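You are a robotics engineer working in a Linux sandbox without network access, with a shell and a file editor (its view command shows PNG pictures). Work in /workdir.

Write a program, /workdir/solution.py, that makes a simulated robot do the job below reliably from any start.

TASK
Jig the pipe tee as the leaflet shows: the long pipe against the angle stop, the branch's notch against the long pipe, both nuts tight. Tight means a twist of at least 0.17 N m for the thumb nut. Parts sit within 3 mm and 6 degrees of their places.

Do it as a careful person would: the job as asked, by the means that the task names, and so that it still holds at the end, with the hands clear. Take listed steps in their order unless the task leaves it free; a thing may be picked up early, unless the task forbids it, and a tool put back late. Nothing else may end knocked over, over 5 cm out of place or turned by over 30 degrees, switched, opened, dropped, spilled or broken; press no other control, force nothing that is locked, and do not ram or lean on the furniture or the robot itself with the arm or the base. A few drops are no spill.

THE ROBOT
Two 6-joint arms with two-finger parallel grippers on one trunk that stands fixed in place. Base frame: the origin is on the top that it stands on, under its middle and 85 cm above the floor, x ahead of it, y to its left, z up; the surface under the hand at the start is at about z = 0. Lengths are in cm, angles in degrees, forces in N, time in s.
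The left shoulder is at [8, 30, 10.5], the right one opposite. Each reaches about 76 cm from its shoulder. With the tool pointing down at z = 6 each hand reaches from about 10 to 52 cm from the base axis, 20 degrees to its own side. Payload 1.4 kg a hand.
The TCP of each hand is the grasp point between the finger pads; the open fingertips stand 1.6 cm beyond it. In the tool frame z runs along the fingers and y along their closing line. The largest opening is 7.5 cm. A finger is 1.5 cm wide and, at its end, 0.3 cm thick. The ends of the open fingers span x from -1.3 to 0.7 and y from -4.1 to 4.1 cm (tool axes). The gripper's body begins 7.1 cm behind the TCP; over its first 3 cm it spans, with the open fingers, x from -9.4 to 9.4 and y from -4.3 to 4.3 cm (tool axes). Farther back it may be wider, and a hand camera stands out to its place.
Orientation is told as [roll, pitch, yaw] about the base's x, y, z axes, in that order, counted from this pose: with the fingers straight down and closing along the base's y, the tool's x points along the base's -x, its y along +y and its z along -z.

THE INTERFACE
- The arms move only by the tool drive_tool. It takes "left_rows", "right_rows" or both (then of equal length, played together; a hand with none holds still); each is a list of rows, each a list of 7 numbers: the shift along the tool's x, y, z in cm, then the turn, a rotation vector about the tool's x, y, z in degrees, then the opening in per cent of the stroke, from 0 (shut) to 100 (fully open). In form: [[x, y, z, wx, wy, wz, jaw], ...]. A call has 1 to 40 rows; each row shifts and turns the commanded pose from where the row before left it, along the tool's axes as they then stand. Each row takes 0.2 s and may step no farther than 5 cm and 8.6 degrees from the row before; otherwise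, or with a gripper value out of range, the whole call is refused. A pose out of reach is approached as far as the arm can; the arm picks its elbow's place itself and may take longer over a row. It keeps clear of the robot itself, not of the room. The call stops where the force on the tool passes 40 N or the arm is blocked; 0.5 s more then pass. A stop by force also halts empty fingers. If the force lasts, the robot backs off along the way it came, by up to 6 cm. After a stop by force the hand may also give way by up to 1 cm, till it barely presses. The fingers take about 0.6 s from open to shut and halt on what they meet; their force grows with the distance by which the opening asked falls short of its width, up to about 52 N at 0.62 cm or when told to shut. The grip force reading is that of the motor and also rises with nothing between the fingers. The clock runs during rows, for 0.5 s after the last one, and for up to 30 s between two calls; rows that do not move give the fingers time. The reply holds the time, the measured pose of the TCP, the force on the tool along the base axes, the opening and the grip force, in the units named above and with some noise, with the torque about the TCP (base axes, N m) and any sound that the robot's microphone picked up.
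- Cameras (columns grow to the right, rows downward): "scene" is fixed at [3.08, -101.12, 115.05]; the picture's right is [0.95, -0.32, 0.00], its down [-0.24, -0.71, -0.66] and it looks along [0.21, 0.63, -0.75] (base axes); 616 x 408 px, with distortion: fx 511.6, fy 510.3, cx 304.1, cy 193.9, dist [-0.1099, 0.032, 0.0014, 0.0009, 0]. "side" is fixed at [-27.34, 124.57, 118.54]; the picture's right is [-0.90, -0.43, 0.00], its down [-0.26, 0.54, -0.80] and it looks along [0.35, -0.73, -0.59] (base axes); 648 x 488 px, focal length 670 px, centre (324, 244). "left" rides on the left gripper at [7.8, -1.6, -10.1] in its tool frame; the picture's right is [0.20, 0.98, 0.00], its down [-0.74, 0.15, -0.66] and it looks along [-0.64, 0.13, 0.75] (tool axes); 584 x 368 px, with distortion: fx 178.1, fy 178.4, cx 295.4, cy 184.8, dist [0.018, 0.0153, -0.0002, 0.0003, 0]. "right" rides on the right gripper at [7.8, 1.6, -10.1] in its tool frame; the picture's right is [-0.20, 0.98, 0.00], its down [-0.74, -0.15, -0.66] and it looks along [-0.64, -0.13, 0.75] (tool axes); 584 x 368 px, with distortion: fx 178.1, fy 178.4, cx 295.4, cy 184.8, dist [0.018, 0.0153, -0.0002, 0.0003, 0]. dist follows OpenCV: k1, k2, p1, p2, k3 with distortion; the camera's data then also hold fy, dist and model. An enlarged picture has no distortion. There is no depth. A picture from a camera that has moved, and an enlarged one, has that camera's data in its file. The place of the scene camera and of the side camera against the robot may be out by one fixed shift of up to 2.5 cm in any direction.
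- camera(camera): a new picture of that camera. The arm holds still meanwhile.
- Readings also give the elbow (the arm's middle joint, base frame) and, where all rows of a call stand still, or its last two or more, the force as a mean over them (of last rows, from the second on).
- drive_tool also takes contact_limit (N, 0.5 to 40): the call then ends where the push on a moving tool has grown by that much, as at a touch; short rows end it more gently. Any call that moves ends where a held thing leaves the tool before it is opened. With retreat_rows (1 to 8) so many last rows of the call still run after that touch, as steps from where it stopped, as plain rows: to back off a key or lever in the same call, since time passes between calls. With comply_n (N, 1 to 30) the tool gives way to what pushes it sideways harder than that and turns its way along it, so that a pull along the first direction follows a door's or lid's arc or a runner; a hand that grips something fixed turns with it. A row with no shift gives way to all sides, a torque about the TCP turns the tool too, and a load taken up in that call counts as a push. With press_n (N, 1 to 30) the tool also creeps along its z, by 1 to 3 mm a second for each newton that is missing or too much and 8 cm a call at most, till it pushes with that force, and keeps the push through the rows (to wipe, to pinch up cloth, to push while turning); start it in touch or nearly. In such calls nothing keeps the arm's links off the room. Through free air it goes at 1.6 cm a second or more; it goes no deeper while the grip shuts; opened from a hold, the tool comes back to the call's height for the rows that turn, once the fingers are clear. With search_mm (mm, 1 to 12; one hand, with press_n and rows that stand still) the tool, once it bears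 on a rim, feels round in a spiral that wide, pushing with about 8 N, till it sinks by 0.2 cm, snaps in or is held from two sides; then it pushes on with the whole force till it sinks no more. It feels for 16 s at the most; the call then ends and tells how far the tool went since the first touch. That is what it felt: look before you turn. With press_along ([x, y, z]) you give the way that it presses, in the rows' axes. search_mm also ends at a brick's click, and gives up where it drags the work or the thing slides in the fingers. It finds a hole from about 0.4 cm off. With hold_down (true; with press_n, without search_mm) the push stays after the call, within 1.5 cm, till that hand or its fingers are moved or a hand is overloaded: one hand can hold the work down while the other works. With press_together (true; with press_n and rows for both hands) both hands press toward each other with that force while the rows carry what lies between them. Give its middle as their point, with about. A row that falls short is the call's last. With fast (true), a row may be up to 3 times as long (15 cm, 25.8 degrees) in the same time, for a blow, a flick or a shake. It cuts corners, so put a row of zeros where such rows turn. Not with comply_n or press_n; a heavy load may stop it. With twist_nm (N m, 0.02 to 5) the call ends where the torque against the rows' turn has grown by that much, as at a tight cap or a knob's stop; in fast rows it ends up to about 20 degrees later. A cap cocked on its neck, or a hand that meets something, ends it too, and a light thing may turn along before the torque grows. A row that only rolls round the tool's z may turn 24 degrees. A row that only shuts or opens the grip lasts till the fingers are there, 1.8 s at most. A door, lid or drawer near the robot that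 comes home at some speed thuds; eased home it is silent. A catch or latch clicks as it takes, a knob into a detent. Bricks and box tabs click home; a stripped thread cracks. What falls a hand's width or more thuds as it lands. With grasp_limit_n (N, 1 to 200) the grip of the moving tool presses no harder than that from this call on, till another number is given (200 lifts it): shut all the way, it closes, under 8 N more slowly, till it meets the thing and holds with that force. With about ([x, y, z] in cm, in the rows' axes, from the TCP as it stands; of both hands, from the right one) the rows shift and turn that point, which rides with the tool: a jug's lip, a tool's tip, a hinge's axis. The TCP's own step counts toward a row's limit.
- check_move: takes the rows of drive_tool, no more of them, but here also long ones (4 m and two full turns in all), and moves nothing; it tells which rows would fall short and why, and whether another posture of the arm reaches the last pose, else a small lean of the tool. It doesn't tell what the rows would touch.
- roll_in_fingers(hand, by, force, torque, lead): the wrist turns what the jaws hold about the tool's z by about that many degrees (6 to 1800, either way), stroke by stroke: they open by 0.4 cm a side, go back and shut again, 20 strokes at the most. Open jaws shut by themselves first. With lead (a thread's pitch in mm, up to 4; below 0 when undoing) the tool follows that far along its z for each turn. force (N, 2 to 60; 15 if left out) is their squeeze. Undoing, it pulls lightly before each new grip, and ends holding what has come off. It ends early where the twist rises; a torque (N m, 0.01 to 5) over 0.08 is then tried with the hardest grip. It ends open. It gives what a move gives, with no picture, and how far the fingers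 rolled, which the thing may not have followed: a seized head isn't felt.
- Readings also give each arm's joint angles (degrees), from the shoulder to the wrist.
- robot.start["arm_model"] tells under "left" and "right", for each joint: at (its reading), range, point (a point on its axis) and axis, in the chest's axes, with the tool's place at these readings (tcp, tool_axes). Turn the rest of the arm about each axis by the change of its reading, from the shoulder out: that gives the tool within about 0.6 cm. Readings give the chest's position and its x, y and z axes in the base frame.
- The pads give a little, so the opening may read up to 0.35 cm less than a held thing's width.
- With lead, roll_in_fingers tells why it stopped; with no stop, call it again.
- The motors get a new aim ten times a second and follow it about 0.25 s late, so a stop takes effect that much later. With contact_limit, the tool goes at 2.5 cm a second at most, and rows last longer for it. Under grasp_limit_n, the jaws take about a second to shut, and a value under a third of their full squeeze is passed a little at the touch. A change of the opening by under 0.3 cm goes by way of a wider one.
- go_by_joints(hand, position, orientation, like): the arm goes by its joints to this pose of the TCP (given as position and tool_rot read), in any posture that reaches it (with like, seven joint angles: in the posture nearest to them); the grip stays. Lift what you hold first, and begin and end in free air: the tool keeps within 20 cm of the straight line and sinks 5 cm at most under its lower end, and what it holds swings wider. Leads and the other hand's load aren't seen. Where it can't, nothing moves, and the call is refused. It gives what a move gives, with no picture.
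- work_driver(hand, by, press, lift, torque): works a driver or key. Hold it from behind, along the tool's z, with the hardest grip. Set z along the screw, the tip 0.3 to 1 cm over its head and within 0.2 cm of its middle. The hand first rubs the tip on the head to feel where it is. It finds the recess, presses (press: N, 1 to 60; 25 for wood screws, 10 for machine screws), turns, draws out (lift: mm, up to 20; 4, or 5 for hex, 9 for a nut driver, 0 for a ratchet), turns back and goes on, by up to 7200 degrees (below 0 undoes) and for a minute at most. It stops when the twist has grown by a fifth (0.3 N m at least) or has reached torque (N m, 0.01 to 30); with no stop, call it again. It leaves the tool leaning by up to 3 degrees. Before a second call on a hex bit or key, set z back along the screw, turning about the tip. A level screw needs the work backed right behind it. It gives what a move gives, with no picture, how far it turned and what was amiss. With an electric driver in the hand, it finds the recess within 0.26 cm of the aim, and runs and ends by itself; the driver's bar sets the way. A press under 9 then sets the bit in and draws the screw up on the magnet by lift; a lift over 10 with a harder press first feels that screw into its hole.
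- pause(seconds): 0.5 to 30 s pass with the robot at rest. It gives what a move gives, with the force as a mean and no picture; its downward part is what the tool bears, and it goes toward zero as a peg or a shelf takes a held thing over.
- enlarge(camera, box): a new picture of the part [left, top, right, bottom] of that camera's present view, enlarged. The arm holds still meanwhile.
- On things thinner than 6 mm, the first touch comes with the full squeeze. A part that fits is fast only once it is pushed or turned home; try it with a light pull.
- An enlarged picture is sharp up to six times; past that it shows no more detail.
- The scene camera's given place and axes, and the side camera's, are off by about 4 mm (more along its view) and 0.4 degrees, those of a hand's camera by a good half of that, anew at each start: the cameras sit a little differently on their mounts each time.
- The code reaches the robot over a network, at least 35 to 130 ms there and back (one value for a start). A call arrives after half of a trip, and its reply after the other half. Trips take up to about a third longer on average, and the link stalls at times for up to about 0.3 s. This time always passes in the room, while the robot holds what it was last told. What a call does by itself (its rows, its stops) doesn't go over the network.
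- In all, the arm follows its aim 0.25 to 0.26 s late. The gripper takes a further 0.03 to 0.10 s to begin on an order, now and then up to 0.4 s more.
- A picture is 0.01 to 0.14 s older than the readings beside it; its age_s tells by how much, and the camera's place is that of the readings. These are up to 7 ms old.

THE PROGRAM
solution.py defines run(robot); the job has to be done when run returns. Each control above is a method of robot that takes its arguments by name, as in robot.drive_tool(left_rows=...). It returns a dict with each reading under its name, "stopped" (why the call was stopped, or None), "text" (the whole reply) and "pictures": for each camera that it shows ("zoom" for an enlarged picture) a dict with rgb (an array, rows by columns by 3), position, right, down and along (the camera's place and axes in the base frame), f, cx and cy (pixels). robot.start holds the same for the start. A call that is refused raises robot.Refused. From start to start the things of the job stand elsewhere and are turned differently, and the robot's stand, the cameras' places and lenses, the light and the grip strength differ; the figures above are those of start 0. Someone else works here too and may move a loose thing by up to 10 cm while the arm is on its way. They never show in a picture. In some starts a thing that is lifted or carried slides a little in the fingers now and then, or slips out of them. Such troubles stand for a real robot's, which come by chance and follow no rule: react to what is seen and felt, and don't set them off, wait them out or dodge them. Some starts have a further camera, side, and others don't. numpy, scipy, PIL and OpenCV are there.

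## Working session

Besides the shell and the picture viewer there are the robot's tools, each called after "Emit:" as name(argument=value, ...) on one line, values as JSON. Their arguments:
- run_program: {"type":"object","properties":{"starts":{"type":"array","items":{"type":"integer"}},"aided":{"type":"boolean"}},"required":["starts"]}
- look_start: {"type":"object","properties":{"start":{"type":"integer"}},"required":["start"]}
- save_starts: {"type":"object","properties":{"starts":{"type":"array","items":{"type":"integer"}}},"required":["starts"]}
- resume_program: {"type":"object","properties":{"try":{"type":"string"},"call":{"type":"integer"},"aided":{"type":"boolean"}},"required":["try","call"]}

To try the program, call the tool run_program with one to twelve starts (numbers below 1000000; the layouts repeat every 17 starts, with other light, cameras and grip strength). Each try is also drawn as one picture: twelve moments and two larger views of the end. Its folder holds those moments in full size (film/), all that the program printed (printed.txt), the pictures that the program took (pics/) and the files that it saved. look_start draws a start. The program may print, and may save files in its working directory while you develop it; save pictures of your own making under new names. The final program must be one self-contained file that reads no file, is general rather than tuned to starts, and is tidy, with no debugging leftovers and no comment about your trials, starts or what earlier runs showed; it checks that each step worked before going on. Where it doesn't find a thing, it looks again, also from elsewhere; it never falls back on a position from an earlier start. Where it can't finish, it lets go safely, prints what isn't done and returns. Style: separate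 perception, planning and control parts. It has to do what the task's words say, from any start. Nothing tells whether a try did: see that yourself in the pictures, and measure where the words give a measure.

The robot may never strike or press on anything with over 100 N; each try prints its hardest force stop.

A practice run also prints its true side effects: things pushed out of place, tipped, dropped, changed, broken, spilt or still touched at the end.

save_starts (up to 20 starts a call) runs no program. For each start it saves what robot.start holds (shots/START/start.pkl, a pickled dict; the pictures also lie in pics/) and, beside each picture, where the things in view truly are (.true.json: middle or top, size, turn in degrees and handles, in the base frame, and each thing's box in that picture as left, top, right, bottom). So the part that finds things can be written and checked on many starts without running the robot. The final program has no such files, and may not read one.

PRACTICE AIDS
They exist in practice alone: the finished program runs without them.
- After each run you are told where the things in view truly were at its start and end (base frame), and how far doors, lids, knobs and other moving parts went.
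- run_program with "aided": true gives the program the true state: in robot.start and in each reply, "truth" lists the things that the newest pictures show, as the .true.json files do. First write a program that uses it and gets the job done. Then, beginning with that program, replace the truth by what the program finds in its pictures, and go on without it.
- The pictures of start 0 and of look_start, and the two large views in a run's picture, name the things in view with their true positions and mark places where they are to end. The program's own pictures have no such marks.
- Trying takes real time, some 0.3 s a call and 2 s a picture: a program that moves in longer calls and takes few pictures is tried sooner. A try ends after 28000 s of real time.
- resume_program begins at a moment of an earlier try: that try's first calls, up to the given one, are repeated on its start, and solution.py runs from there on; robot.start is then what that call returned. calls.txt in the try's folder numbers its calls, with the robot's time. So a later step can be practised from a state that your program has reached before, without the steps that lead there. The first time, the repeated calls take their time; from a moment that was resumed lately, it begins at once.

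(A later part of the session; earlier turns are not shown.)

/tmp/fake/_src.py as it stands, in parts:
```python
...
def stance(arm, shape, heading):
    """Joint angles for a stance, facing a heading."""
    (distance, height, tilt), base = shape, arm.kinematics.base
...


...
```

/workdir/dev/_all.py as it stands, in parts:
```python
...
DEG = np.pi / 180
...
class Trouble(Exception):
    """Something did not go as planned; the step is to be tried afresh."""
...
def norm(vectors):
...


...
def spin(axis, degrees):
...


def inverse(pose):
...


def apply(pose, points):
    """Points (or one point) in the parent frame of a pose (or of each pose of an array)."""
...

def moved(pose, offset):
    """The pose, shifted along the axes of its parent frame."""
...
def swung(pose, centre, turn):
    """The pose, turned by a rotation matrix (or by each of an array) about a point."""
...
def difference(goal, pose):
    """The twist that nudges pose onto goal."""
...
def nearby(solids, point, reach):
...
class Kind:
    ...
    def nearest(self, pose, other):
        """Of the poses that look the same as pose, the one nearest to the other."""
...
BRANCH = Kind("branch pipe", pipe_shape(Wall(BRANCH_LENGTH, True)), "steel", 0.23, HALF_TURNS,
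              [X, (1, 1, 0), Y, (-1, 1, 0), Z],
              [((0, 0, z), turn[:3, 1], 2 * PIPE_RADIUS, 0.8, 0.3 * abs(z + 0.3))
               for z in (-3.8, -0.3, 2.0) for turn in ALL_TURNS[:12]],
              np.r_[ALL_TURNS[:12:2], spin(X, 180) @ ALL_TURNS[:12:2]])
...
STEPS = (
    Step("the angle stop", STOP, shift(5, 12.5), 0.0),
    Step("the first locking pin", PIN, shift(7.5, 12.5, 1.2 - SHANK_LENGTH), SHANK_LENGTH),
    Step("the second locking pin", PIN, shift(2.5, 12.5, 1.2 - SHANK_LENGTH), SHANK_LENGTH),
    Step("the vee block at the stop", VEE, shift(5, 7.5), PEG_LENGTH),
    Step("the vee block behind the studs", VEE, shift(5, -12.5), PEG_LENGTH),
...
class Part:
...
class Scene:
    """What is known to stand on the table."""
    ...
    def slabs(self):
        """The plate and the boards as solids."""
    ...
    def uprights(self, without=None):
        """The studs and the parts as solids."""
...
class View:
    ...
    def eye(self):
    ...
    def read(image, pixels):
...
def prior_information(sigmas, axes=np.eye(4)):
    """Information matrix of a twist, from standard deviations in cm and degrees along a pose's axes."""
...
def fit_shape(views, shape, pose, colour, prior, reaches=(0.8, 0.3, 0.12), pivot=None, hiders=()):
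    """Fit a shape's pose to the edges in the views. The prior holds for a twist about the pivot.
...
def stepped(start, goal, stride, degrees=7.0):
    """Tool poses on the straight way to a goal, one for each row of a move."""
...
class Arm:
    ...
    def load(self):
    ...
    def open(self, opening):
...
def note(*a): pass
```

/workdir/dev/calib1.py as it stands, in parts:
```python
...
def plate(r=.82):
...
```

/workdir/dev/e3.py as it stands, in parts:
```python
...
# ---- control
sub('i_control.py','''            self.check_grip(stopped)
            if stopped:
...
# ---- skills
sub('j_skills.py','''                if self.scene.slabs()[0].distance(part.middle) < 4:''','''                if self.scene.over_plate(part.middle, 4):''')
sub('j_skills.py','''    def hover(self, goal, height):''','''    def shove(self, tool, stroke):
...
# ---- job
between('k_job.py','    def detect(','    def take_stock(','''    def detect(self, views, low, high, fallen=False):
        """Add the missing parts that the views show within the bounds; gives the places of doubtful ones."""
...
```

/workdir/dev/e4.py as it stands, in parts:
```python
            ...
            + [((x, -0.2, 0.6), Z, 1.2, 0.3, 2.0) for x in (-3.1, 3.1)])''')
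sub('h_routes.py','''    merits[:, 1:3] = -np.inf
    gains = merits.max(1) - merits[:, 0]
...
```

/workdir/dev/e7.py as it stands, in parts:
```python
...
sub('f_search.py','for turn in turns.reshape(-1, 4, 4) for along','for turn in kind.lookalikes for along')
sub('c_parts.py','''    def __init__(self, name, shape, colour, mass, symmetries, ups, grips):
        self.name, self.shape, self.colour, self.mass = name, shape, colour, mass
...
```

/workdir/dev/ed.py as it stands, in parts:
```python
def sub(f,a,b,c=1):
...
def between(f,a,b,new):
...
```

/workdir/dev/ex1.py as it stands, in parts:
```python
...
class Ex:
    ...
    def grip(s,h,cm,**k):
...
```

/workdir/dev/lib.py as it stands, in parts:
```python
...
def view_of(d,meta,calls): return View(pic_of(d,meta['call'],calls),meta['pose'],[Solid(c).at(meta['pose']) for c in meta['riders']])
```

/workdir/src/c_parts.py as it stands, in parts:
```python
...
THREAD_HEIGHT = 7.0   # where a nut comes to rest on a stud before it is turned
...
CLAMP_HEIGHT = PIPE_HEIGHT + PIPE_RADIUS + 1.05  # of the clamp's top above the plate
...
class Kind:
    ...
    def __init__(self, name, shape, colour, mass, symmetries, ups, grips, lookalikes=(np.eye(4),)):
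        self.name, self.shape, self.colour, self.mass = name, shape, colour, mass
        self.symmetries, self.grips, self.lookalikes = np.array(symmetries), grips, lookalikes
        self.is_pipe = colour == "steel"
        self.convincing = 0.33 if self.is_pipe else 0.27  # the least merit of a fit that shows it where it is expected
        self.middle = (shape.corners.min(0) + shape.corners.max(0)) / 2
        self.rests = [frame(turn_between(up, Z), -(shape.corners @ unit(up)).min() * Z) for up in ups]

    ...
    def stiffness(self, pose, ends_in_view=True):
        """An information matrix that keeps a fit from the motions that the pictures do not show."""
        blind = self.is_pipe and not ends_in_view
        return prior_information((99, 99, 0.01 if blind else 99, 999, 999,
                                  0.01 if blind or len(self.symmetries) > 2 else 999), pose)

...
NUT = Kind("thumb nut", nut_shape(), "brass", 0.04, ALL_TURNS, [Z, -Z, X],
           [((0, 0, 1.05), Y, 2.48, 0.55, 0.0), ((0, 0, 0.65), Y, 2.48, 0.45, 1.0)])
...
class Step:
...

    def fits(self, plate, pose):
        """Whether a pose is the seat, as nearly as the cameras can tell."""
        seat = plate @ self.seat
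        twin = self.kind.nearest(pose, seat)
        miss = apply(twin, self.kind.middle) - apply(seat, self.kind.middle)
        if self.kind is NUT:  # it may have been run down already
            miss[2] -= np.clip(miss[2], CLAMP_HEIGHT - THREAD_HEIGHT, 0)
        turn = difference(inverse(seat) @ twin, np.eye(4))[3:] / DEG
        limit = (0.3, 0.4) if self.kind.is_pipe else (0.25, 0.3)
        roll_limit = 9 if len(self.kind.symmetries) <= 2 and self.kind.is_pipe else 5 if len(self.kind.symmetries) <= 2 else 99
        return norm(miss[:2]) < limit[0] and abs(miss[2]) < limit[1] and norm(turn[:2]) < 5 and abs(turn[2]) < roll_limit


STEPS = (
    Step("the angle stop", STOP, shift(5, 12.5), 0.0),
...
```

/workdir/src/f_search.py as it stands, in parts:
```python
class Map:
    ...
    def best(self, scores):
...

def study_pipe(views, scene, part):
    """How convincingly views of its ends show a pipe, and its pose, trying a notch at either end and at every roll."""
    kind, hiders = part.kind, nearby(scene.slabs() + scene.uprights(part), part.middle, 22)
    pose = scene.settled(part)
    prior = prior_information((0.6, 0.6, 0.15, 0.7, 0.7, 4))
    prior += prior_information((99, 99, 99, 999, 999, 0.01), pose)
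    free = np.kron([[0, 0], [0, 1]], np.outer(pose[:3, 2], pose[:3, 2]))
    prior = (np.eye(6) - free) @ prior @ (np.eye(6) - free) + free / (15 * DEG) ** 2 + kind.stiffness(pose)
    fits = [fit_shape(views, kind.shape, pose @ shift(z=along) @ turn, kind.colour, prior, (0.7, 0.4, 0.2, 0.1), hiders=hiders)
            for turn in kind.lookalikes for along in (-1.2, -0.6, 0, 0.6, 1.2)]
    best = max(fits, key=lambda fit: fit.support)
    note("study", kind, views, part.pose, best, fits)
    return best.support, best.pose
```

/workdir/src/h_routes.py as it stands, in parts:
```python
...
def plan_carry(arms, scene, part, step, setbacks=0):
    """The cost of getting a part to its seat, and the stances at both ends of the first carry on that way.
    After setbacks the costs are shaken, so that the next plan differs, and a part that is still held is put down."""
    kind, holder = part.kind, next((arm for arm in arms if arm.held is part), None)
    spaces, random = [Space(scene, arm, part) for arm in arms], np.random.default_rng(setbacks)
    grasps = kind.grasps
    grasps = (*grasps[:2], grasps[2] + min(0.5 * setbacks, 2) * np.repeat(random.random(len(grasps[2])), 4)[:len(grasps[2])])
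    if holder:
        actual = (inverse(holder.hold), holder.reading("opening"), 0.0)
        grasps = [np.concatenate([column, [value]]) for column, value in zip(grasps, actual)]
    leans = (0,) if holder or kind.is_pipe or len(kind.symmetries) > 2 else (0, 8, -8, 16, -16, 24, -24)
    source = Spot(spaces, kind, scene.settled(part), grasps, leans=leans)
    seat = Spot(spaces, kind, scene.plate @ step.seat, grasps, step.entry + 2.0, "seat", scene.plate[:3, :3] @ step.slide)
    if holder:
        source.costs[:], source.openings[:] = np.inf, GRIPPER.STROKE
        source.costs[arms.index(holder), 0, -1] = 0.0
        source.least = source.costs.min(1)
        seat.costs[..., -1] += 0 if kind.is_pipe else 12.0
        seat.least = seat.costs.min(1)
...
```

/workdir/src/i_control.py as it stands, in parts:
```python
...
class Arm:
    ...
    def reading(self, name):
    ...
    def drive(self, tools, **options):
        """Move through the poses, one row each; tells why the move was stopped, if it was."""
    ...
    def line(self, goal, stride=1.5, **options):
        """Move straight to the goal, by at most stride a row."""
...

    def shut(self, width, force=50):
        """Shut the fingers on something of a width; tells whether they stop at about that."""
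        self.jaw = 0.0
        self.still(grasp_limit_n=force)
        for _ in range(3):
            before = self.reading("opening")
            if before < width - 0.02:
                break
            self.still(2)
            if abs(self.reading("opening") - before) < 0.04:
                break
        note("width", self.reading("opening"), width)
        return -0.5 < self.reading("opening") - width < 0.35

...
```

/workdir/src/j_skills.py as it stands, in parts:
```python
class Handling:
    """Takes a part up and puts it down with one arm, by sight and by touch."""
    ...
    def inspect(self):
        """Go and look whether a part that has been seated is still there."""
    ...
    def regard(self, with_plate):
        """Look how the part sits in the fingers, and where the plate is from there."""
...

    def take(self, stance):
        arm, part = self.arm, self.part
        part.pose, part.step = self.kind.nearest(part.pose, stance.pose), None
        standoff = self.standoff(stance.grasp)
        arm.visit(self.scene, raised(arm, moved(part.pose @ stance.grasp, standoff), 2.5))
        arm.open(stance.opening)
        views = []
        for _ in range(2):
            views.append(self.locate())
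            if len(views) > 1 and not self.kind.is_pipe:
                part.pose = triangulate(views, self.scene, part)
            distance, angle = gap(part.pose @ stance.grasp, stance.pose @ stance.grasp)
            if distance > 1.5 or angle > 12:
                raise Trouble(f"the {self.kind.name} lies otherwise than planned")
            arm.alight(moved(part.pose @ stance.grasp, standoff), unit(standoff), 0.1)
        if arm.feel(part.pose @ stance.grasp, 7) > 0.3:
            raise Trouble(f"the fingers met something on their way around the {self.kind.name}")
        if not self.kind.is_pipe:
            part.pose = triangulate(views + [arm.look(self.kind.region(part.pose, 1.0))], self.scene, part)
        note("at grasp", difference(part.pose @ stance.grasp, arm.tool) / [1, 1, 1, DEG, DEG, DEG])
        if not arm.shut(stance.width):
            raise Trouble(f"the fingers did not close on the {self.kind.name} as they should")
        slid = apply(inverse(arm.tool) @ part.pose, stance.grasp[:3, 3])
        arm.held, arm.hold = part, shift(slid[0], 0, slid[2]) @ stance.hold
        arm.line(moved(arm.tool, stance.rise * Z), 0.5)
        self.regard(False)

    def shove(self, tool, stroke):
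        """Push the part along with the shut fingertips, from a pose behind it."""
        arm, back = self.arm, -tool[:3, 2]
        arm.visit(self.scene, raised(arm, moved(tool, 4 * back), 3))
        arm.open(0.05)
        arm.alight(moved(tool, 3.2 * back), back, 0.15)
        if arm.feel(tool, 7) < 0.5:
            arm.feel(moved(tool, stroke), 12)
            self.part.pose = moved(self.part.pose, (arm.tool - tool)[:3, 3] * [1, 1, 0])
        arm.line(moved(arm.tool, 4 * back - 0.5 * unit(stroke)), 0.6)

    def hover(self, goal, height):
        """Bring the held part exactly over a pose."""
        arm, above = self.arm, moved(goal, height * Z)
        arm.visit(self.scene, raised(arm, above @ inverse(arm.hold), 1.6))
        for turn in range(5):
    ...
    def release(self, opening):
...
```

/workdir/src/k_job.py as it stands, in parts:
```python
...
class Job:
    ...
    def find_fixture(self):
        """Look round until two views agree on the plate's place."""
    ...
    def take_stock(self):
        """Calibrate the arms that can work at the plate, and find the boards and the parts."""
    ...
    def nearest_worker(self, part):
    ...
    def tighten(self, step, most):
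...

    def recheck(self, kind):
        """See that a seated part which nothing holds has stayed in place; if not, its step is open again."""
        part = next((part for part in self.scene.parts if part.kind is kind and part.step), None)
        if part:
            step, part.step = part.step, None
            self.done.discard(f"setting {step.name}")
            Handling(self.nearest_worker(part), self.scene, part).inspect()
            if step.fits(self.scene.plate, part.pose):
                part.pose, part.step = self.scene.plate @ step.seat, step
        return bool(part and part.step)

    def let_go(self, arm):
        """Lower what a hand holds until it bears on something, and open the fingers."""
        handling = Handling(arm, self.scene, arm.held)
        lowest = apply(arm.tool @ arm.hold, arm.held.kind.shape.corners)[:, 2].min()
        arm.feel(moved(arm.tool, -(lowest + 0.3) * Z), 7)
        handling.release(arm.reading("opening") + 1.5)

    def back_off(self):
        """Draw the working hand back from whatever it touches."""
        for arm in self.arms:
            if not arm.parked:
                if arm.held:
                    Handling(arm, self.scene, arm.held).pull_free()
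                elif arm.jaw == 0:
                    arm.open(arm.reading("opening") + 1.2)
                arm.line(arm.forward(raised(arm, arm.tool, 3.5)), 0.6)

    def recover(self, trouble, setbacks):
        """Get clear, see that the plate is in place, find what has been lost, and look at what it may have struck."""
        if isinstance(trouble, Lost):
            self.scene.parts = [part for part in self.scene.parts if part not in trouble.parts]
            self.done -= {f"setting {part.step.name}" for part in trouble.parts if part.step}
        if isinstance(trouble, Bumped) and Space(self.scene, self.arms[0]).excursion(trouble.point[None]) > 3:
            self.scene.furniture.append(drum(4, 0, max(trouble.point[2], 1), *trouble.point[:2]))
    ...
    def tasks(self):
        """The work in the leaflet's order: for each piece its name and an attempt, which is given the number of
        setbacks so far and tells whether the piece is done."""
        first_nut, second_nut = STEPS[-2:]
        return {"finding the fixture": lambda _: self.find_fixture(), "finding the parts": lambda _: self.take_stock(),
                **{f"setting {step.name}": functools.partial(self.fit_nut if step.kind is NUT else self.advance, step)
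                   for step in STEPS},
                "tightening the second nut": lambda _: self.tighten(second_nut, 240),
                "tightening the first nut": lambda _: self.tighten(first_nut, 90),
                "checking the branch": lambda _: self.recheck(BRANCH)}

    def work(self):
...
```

View /workdir/dev/a.png

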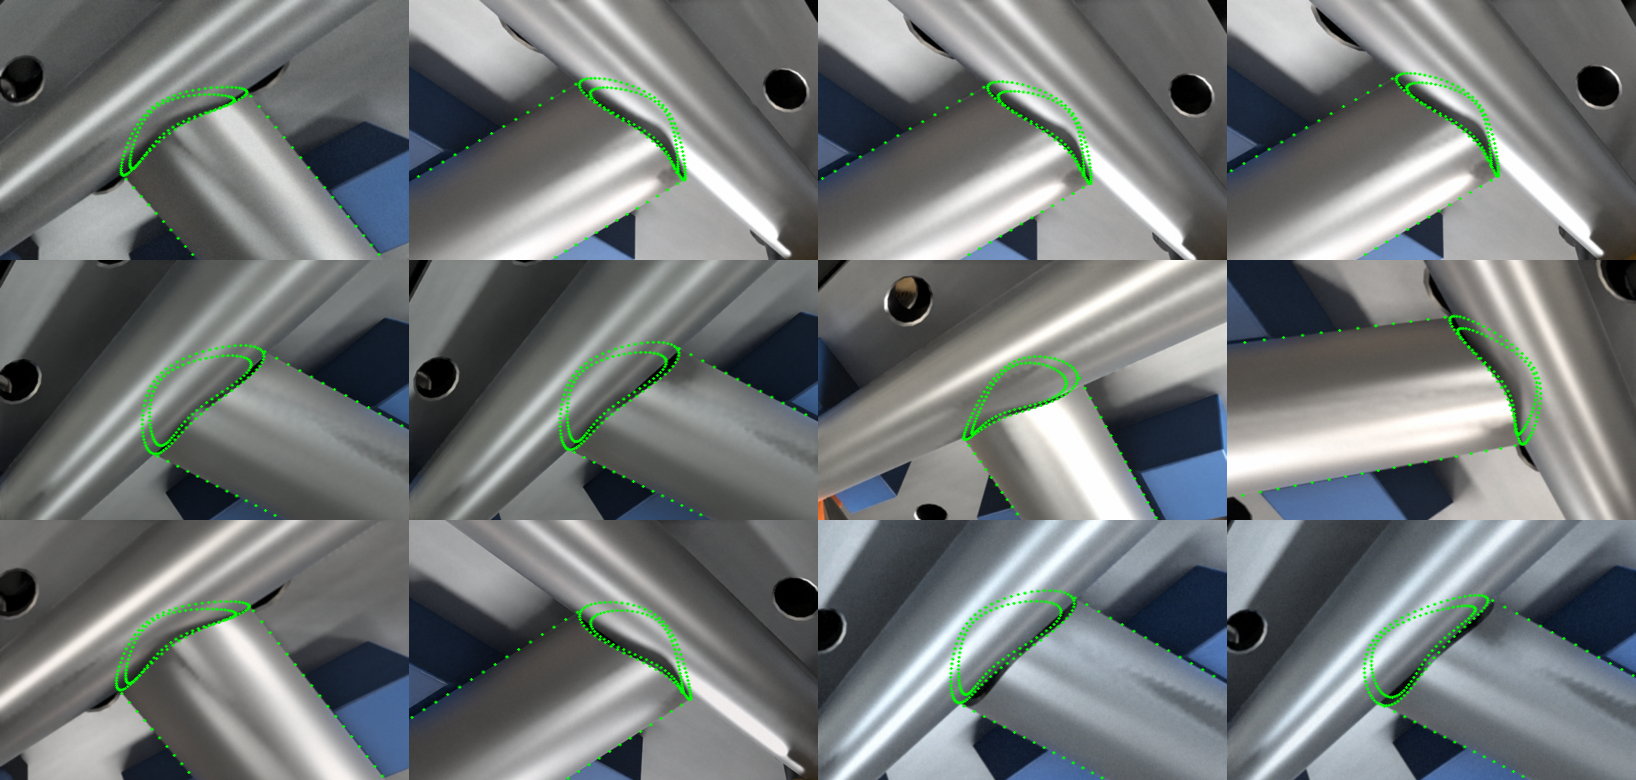

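```bash
cd /workdir/dev; cat >> ../src/f_search.py <<'E'


def notch_roll(views, scene, part):
    """By how many degrees the seated branch has rolled in its vee block, from close views of its notch."""
    rolls, hiders = np.arange(-12.0, 12.5), nearby(scene.slabs() + scene.uprights(part), part.middle, 22)
    prior = prior_information((0.2, 0.2, 0.2, 0.7, 0.7, 0.01), part.pose)
    supports = [sum(fit_shape([view], BRANCH.shape, pose, BRANCH.colour, prior, (0.4, 0.2, 0.1), hiders=hiders).support
                    for view in views) for pose in part.pose @ spin(Z, rolls)]
    note("rolls", np.round(np.array(supports) * 100 / max(len(views), 1)).astype(int))
    return rolls[np.argmax(ndimage.gaussian_filter1d(supports, 1.0))] if views else 0.0
E
cat > t3.py <<'E'
from lib import *
import _all
_all.note=lambda w,*a: print('   ',' '.join(map(str,a[0][::2])),end=' ')
for d in sorted(glob.glob('/workdir/runs/027_*')+glob.glob('/workdir/runs/028_start9*')):
    o=pickle.load(open(d+'/out.pkl','rb'))
    for n in o['notes']:
        if n[0]=='study' and 'branch' in n[3] and n[5][2,3]>6:
            call=n[2][-1]['call'];tr=None
            for c in o['calls'][:call+2]:
                for t in c[2].get('truth') or []:
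                    if 'branch' in t['name']: tr=t
            sc=Scene(n[6]);sc.parts=[Part(s.kind,n[6]@s.seat) for s in STEPS[:8]]
            seat=n[6]@STEPS[7].seat
            if norm(seat[:3,3]-n[5][:3,3])>0.5: continue
            t=time.process_time();r=notch_roll([view_of(d,n[2][-1],o['calls'])],sc,sc.parts[-1])
            print(d[-2:],tr['foot_top_z'],'%5.1f'%(-difference(inverse(seat)@BRANCH.nearest(n[5],seat),np.eye(4))[5]/DEG*-1),r,'%.1fs'%(time.process_time()-t))
E
python t3.py
```

```text
    73 73 71 74 76 79 78 72 72 72 72 73 71 70 [4.9, 8.3]  -1.8 -2.0 0.4s
    67 70 71 75 74 67 66 62 66 65 67 67 67 70 [4.7, 8.4] -15.4 -5.0 0.4s
    65 67 70 74 73 68 65 58 63 63 64 62 65 70 [4.7, 8.4]  -5.8 -5.0 0.4s
    64 67 68 72 72 66 63 57 63 63 63 63 63 70 [4.7, 8.4]  -6.1 -5.0 0.4s
    74 73 76 79 80 84 82 76 79 78 76 73 74 72 [4.9, 8.3]  -1.8 -2.0 0.4s
    75 76 76 81 81 75 72 72 74 73 69 68 68 72 [4.8, 8.4]  -5.5 -5.0 0.4s
    79 81 81 81 83 86 86 88 84 83 83 82 80 75 [4.9, 8.3]   1.3 1.0 0.4s
    68 68 67 68 65 65 67 70 77 75 72 69 69 75 [4.8, 8.4]   4.5 5.0 0.4s
    71 71 71 70 72 73 78 78 73 73 71 71 71 77 [4.9, 8.3]   0.6 1.0 0.4s
    73 73 73 73 74 76 78 79 83 81 78 73 71 77 [4.8, 8.4]   4.1 4.0 0.4s
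    63 67 69 67 66 67 66 64 62 74 70 69 66 79 [4.7, 8.4]   5.6 7.0 0.4s
    64 66 68 66 65 65 65 59 58 75 70 71 67 79 [4.7, 8.4]   5.2 7.0 0.4s
    75 73 72 73 77 79 81 82 78 76 76 73 73 82 [4.9, 8.3]   1.6 1.0 0.4s
    66 64 63 63 63 67 66 67 70 71 68 66 63 82 [4.7, 8.4]   5.0 5.0 0.4s
    78 80 80 82 75 76 77 77 80 78 73 74 74 83 [4.8, 8.4]  -9.8 -6.0 0.4s
    70 72 74 74 77 74 70 69 72 68 64 65 67 83 [4.8, 8.4]  -4.3 -4.0 0.4s
    68 70 71 75 72 66 65 62 65 63 58 60 61 83 [4.7, 8.4]  -6.4 -6.0 0.4s
    76 77 80 79 84 82 76 77 78 75 72 72 73 85 [4.8, 8.4]  -3.6 -4.0 0.3s
    71 71 74 76 74 68 67 67 69 66 66 67 69 85 [4.7, 8.4]  -6.1 -6.0 0.4s
    59 59 59 58 54 59 67 72 70 66 64 64 61 90 [4.8, 8.3]   2.0 2.0 0.4s
    56 55 55 55 56 59 62 71 69 63 61 60 57 90 [4.8, 8.3]   2.5 3.0 0.4s
    66 67 70 72 76 76 64 70 71 66 64 65 65 91 [4.8, 8.4]  -3.2 -3.0 0.5s
    62 62 65 66 71 68 61 66 65 60 61 61 64 91 [4.8, 8.4]  -2.7 -4.0 0.5s
    72 72 72 72 74 78 80 76 71 71 70 69 70 93 [4.9, 8.3]  -0.4 -1.0 0.5s
    70 71 71 72 71 76 77 72 70 68 67 69 69 93 [4.9, 8.3]  -0.5 -1.0 0.5s
    71 71 72 74 76 79 75 73 70 69 68 69 68 95 [4.9, 8.3]  -2.0 -2.0 0.5s
    73 72 74 76 78 81 77 76 72 72 71 70 71 95 [4.8, 8.3]  -2.5 -2.0 0.5s
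    69 67 69 69 70 73 77 74 70 68 67 67 68 98 [4.9, 8.3]   0.5 0.0 0.5s
    61 62 61 61 64 66 68 71 67 62 63 63 63 98 [4.8, 8.3]  16.1 2.0 0.5s
    62 62 61 62 65 67 70 72 69 64 64 63 63 98 [4.8, 8.3]   1.7 2.0 0.5s
    63 63 62 63 65 67 69 71 68 63 64 64 64 98 [4.8, 8.3]   1.6 2.0 0.5s
```

```bash
cd /workdir/dev; cat > e8.py <<'E'
from ed import *
between('f_search.py','def notch_roll(',None,'')
s=open('/workdir/src/f_search.py').read().rstrip()+'\n';open('/workdir/src/f_search.py','w').write(s)
sub('f_search.py','def study_pipe(','''def best_roll(views, pose, hiders):
    """The branch's pose at the roll that explains the views of its notch best. The wall's two edges lie so close
    together that a fit may take one for the other, so every roll is tried."""
    poses, prior = pose @ spin(Z, np.arange(-20, 21)), prior_information((0.2, 0.2, 0.2, 0.7, 0.7, 0.01), pose)
    supports = [sum(fit_shape([view], BRANCH.shape, rolled, BRANCH.colour, prior, (0.4, 0.2, 0.1), hiders=hiders).support
                    for view in views) for rolled in poses]
    return poses[np.argmax(ndimage.gaussian_filter1d(np.array(supports, float), 1.0))]


def study_pipe(''')
sub('f_search.py','''    note("study", kind, views, part.pose, best, fits)
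''','''    if kind is BRANCH:
        best.pose = best_roll(views, best.pose, hiders)
    note("study", kind, views, part.pose, best, fits)
''')
between('c_parts.py','    def fits(self, plate, pose):','STEPS = (','''    def miss(self, plate, pose):
        """How far a pose is off the seat: the shift of its middle, and its turn about the part's axes in degrees."""
        seat = plate @ self.seat
        twin = self.kind.nearest(pose, seat)
        offset = apply(twin, self.kind.middle) - apply(seat, self.kind.middle)
        return offset, difference(inverse(seat) @ twin, np.eye(4))[3:] / DEG

    def fits(self, plate, pose):
        """Whether a pose is the seat, as nearly as the cameras can tell. The branch may have yet to be straightened."""
        offset, turn = self.miss(plate, pose)
        if self.kind is NUT:  # it may have been run down already
            offset[2] -= np.clip(offset[2], CLAMP_HEIGHT - THREAD_HEIGHT, 0)
        aside, above = (0.3, 0.4) if self.kind.is_pipe else (0.25, 0.3)
        roll = np.inf if self.kind.is_round else 12 if self.kind is BRANCH else 5
        return norm(offset[:2]) < aside and abs(offset[2]) < above and norm(turn[:2]) < 5 and abs(turn[2]) < roll


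''')
sub('c_parts.py','''        self.is_pipe = colour == "steel"
''','''        self.is_pipe, self.is_round = colour == "steel", len(symmetries) > 2
''')
sub('c_parts.py','0.01 if blind or len(self.symmetries) > 2 else 999','0.01 if blind or self.is_round else 999')
sub('h_routes.py','kind.is_pipe or len(kind.symmetries) > 2 else','kind.is_pipe or kind.is_round else')
sub('j_skills.py','''    def take(self, stance):
        arm, part''','''    def grip(self, stance, force):
        """Bring the fingers around the part and shut them."""
        arm, part''')
sub('j_skills.py','if not arm.shut(stance.width):','if not arm.shut(stance.width, force):')
sub('j_skills.py','''stance.hold
        arm.line(moved(arm.tool, stance.rise * Z), 0.5)
        self.regard(False)
''','''stance.hold

    def take(self, stance):
        self.grip(stance, 50)
        self.arm.line(moved(self.arm.tool, stance.rise * Z), 0.5)
        self.regard(False)

    def roll_back(self, stance, roll, way):
        """Roll the branch back by so many degrees where it lies in its vee block, and push it home along a way."""
        arm = self.arm
        self.grip(stance, 15)
        goal = swung(arm.tool, self.part.middle, rot(-roll * DEG * self.part.pose[:3, 2]))
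        for _ in range(2):
            arm.drive(stepped(arm.tool, goal, 0.2, 1.5))
            note("rolled", difference(goal, arm.tool) / [1, 1, 1, DEG, DEG, DEG], arm.reading("contact_force"))
        arm.line(moved(arm.tool, 0.45 * way), 0.1, contact_limit=6)
        note("pushed", difference(goal, arm.tool) / [1, 1, 1, DEG, DEG, DEG], arm.reading("contact_force"))
        self.release(stance.opening)
''')
sub('i_control.py','def shut(self, width, force=50):','def shut(self, width, force):')
between('k_job.py','    def recheck(self, kind):','    def let_go(','''    def recheck(self, kind):
        """See that a seated part which nothing holds has stayed in place; if not, its step is open again."""
        part = next((part for part in self.scene.parts if part.kind is kind and part.step), None)
        if part:
            step = self.reopen(part)
            Handling(self.nearest_worker(part), self.scene, part).inspect()
            if step.fits(self.scene.plate, part.pose):
                part.step = step
        return part if part and part.step else None

    def reopen(self, part):
        step, part.step = part.step, None
        self.done.discard(f"setting {step.name}")
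        return step

    def straighten(self, limit, setbacks):
        """Keep the branch's roll within a limit (degrees): it lies loose, and creeps round while the nuts are turned."""
        for turn in range(4):
            branch = self.recheck(BRANCH)
            if not branch:
                return False
            step = branch.step
            roll = step.miss(self.scene.plate, branch.pose)[1][2]
            note("roll", roll)
            if abs(roll) < min(limit + turn + setbacks, 6 + setbacks):
                return True
            stances = plan_carry(self.workers, self.scene, branch, step, setbacks)[1]
            if not stances:
                break
            Handling(stances[0].arm, self.scene, branch).roll_back(stances[0], roll, self.scene.plate[:3, 0])
            branch.step = step
        raise Trouble("the branch does not lie straight")

''')
sub('k_job.py','''        first_nut, second_nut = STEPS[-2:]
        return {"finding the fixture": lambda _: self.find_fixture(), "finding the parts": lambda _: self.take_stock(),
                **{f"setting {step.name}": functools.partial(self.fit_nut if step.kind is NUT else self.advance, step)
                   for step in STEPS},
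                "tightening the second nut": lambda _: self.tighten(second_nut, 240),
                "tightening the first nut": lambda _: self.tighten(first_nut, 90),
                "checking the branch": lambda _: self.recheck(BRANCH)}
''','''        tasks = {"finding the fixture": lambda _: self.find_fixture(), "finding the parts": lambda _: self.take_stock()}
        for step in STEPS:
            tasks[f"setting {step.name}"] = functools.partial(self.fit_nut if step.kind is NUT else self.advance, step)
            if step.kind is BRANCH:
                tasks["checking the branch"] = functools.partial(self.straighten, 4.5)
        tasks["straightening the branch"] = functools.partial(self.straighten, 2.5)
        tasks["tightening the second nut"] = lambda _: self.tighten(STEPS[-1], 240)
        tasks["tightening the first nut"] = lambda _: self.tighten(STEPS[-2], 90)
        tasks["checking the branch once more"] = functools.partial(self.straighten, 5.0)
        return tasks
''')
E
python e8.py; sed -n '/def recheck/,/def let_go/p' ../src/k_job.py
```

```text
    def recheck(self, kind):
        """See that a seated part which nothing holds has stayed in place; if not, its step is open again."""
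        part = next((part for part in self.scene.parts if part.kind is kind and part.step), None)
        if part:
            step = self.reopen(part)
            Handling(self.nearest_worker(part), self.scene, part).inspect()
            if step.fits(self.scene.plate, part.pose):
                part.step = step
        return part if part and part.step else None

    def reopen(self, part):
        step, part.step = part.step, None
        self.done.discard(f"setting {step.name}")
        return step

    def straighten(self, limit, setbacks):
        """Keep the branch's roll within a limit (degrees): it lies loose, and creeps round while the nuts are turned."""
        for turn in range(4):
            branch = self.recheck(BRANCH)
            if not branch:
                return False
            step = branch.step
            roll = step.miss(self.scene.plate, branch.pose)[1][2]
            note("roll", roll)
            if abs(roll) < min(limit + turn + setbacks, 6 + setbacks):
                return True
            stances = plan_carry(self.workers, self.scene, branch, step, setbacks)[1]
            if not stances:
                break
            Handling(stances[0].arm, self.scene, branch).roll_back(stances[0], roll, self.scene.plate[:3, 0])
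            branch.step = step
        raise Trouble("the branch does not lie straight")

    def let_go(self, arm):
```

```bash
cd /workdir; ls; wc -l src/*.py; cat solution.py; cat dev/x.py; cat dev/cfg.json; cat dev/hooks.py
```

```text
dev
pics
runs
shots
solution.py
src
src_old
start0
   230 src/a_geometry.py
   159 src/b_shapes.py
   381 src/c_parts.py
   235 src/d_vision.py
    64 src/e_calibration.py
   418 src/f_search.py
   178 src/g_planning.py
   216 src/h_routes.py
   257 src/i_control.py
   364 src/j_skills.py
   319 src/k_job.py
  2821 total
import sys; sys.path[:0]=['/workdir/dev']
from hooks import *
import json,resource
def run(robot):
    S=load();L=install(S,robot);log=L['log'];cfg=json.load(open('/workdir/dev/cfg.json'))
    try:
        if robot.start['time_s']>0.5:
            job,L['start']=load_state(S,robot);L['job']=job
        else:
            job=L['job']=S.Job(robot);L['start']=dict(robot.start)
        exec(open(cfg['script']).read(),dict(S.__dict__,S=S,job=job,L=L,log=log,robot=robot,start=int(os.getcwd().split('start')[-1])))
    except Stop: log('stopped as asked')
    except Exception: log(traceback.format_exc()[-900:]);print(traceback.format_exc()[-150:])
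    pickle.dump(dict(notes=L['notes'],calls=L['calls'],plate=job.scene.plate),open('out.pkl','wb'));print('real %.0f cpu %.0f MB %.0f'%(time.time()-L['t0'],time.process_time(),resource.getrusage(0).ru_maxrss/1e3))
import random as _r
if start in (87,89):
    L['until']='setting the branch'
    if start==89: job.done|={f"setting {s.name}" for s in STEPS[:5]+STEPS[6:7]}
    try: job.work()
    except Exception as e: log('stopped',repr(e))
    part=[p for p in job.scene.parts if p.kind is BRANCH][0];arm=job.nearest_worker(part)
    for i in range(12):
        for _ in range(3 if i<6 else 5): job.link.call('pause',seconds=30)
        Handling(arm,job.scene,part).study()
        for v in arm.tour(job.scene,BRANCH.region(part.pose,0.5),1,0,(10,19),-part.pose[:3,2]+0.5*Z):
            log('CREEP',[(t['centre'],t['foot_top_z'],t.get('box')) for t in L['truth'] if 'branch' in t['name']])
else:
    rng=_r.Random(start);dropped=collections.Counter();travel0=Arm.travel
    def travel(self,scene,joints):
        if self.held and dropped[L.get('task')]<1 and rng.random()<0.6:
            dropped[L.get('task')]+=1
            path=plan_path(Space(scene,self),joints)[1:];k=max(1,int(len(path)*rng.choice([rng.random(),rng.random()**2])))
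            self.drive(path[:k]);log('DROPPING',self.held.kind,self.tool[:3,3])
            self.open(self.reading('opening')+0.7);self.still(3);self.jaw=0.0;self.still(1);self.still(3);self.check_grip(None)
        travel0(self,scene,joints)
    Arm.travel=travel
    note0=S.note
    def note(what,*a):
        if what=='step': L['task']=a[0]
        note0(what,*a)
    S.note=note
    Job.fit_nut=Job.advance
    job.done|={"tightening the second nut","tightening the first nut"}
    for _ in range(3):
        try: log('UNDONE',job.work());break
        except RuntimeError:
            log('SKIPPING',L['task']);job.done.add(L['task']);L['troubles']=0
            if 'stop' in L['task'] and 'vee' not in L['task']: job.done|={f"setting {s.name}" for s in STEPS[1:3]}
            elif 'pin' not in L['task'] and 'nut' not in L['task']: break
    job.withdraw()
{"script":"/workdir/dev/x.py","troubles":6}
"""development wrapper: logs calls, saves views"""
import json,os,sys,time,pickle,traceback,importlib.util,glob
import numpy as np, cv2
cv2.setNumThreads(1)
np.set_printoptions(precision=2,suppress=True,linewidth=170)
class Stop(Exception): pass
def load():
    import types
    src=''.join(open(f).read() for f in sorted(glob.glob('/workdir/src/[a-z]_*.py')))
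    m=types.ModuleType('_all');m.__file__='_src.py';m.note=lambda *a:None;open('_src.py','w').write(src);sys.modules['_all']=m;exec(compile(src,'_src.py','exec'),m.__dict__);return m
def pack(v):
    return dict(rgb=cv2.imencode('.png',v.raw)[1],focal=v.focal,centre=v.centre,pose=v.pose,riders=[s.corners for s in v.riders],valid=np.packbits(v.valid>.5),size=v.size)
def install(S,robot):
    L=dict(notes=[],calls=[],f=open('log.txt','w'),t0=time.time(),n=0)
    def log(*a): print(f"[{L['n']} {L.get('t',0):.0f}s {time.time()-L['t0']:.0f}r]",*a,file=L['f'],flush=True)
    L['log']=log
    L['y0']={0:-9,1:6,2:1,3:-9,4:-9,5:21,6:-4,7:11,8:-9,9:1,10:31,11:-9,12:-9,13:1,14:6,15:-9,16:41}[int(os.getcwd().split('start')[-1])%17] if 'start' in os.getcwd() else None
    call0=S.Link.call
    def call(self,control,**k):
        r=call0(self,control,**k);L['n']+=1;L['t']=self.readings['time_s']
        if 'time_s' in r: L['lastmove']=L['n']
        if r.get('stopped') and 'as much as was asked' not in r['stopped']: log('   stopped:',control,r['stopped'][:230])
        if r.get('truth'): L['truth']=r['truth']
        if control=='drive_tool' and not r.get('stopped') and ('out of reach' in r['text'] or 'sound' in r['text']): log('   text:',[l[:160] for l in r['text'].split('\n') if 'out of reach' in l or 'sound' in l])
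        L['calls'].append((control,k,{a:b for a,b in r.items() if a!='pictures'}))
        return r
    S.Link.call=call
    init0=S.View.__init__
    def init(self,picture,*a,**k):
        init0(self,picture,*a,**k);self.call=L['n']
    S.View.__init__=init
    def note(what,*a):
        if what=='plate':
            arm,view,fit=a;plate=L['job'].scene.plate;t=arm.tool;d=S.difference(plate@S.inverse(fit.pose)@t,t)
            log('plate',arm.hand,'sup %.2f n %d'%(fit.support,fit.count),d[:3],d[3:]/S.DEG)
            L['notes'].append(('plate',meta(view),fit.pose,fit.support))
        elif what=='part':
            label,kind,view,pose,fit=a;d=S.difference(fit.pose,pose)
            log(label,kind,'sup %.2f n %d'%(fit.support,fit.count),fit.pose[:3,3],'d',d[:3],d[3:]/S.DEG)
            truth_line(kind,fit.pose)
            L['notes'].append(('part',meta(view),fit.pose,fit.support,kind.name,label,pose))
        elif what=='study':
            kind,views,pose,fit,fits=a
            log('study',kind,'sup %.2f n %d'%(fit.support,fit.count),fit.pose[:3,3],'axis',fit.pose[:3,2],'x',fit.pose[:3,0],np.array(sorted([f.support for f in fits])[::-3][:6]))
            truth_line(kind,fit.pose);L['notes'].append(('study',meta(views[0]),[meta(v) for v in views],kind.name,pose,fit.pose,L['job'].scene.plate))
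        elif what=='trouble':
            log(what,*a);L['troubles']=L.get('troubles',0)+1
            if L['troubles']>json.load(open('/workdir/dev/cfg.json')).get('troubles',3): raise RuntimeError('too many troubles')
        elif what=='done':
            L['troubles']=0;save_state(S,L['job'],L,'stock' if a[0]=='finding the parts' else a[0])
            if a[0]==L.get('until'): raise Stop()
        elif what=='detect':
            views,low,high,kinds=a;sc=L['job'].scene
            L['notes'].append(('detect',dict(call=-views[-1].call),[meta(v) for v in views],low,high,[k.name for k in kinds],sc.plate,sc.boards,[(p.kind.name,p.pose) for p in sc.parts]))
            for k in kinds:
                tr=[t for t in L.get('truth',[]) if t['name'].endswith(k.name)]
                if tr and len(kinds)<4: log('   truly',k,[(S.apply(sc.plate@S.shift(-32.5,-L['y0'],-3),np.array(t['centre'])).round(1).tolist(),t['yaw'],t['tilt']) for t in tr])
        elif what=='fixed': L['notes'].append(('fixed',meta(a[1])))
        else: log(what,*a)
    def truth_line(kind,pose):
        tr=[t for t in L.get('truth',[]) if t['name'].endswith(kind.name)];y0=L.get('y0')
        if tr and y0 is not None:
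            m=S.apply(S.shift(32.5,y0,3)@S.inverse(L['job'].scene.plate)@pose,kind.middle);t=min(tr,key=lambda t:S.norm(m-t['centre']))
            L['f'].write('        err %s true %s yaw %s tilt %s\n'%(m-t['centre'],np.array(t['centre'])-[32.5,y0,3],t['yaw'],t['tilt']))
    def meta(v): return dict(call=v.call,pose=v.pose,riders=[s.corners for s in v.riders])
    L['meta']=meta
    S.note=note
    return L

def save_state(S,job,L,tag):
    class P(pickle.Pickler):
        def persistent_id(s,o):
            if isinstance(o,(S.Kind,S.Step)): return o.name
    d=dict(start={k:v for k,v in L['start'].items() if k!='truth'},scene=job.scene,arms=[{k:v for k,v in a.__dict__.items() if k not in('link','partner','view')} for a in job.arms],
           extra={k:v for k,v in job.__dict__.items() if k not in('link','arms','scene')})
    P(open(f"state_{job.link.readings['time_s']:.2f}.pkl",'wb')).dump(d);L['log']('STATE',tag,'resume at',L.get('lastmove'))
def load_state(S,robot,path=None):
    class U(pickle.Unpickler):
        def persistent_load(s,n): return [o for o in S.KINDS+S.STEPS if o.name==n][0]
    f=path or sorted(glob.glob(f"/workdir/runs/*_start{os.getcwd().split('start')[-1]}/state_{robot.start['time_s']:.2f}.pkl"))[-1]
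    d=U(open(f,'rb')).load()
    class R: start=d['start']
    job=S.Job(R);job.link.robot=robot;job.link.readings.update(robot.start);job.scene=d['scene'];job.__dict__.update(d['extra'])
    for a,x in zip(job.arms,d['arms']): a.__dict__.update(x)
    return job,d['start']
```

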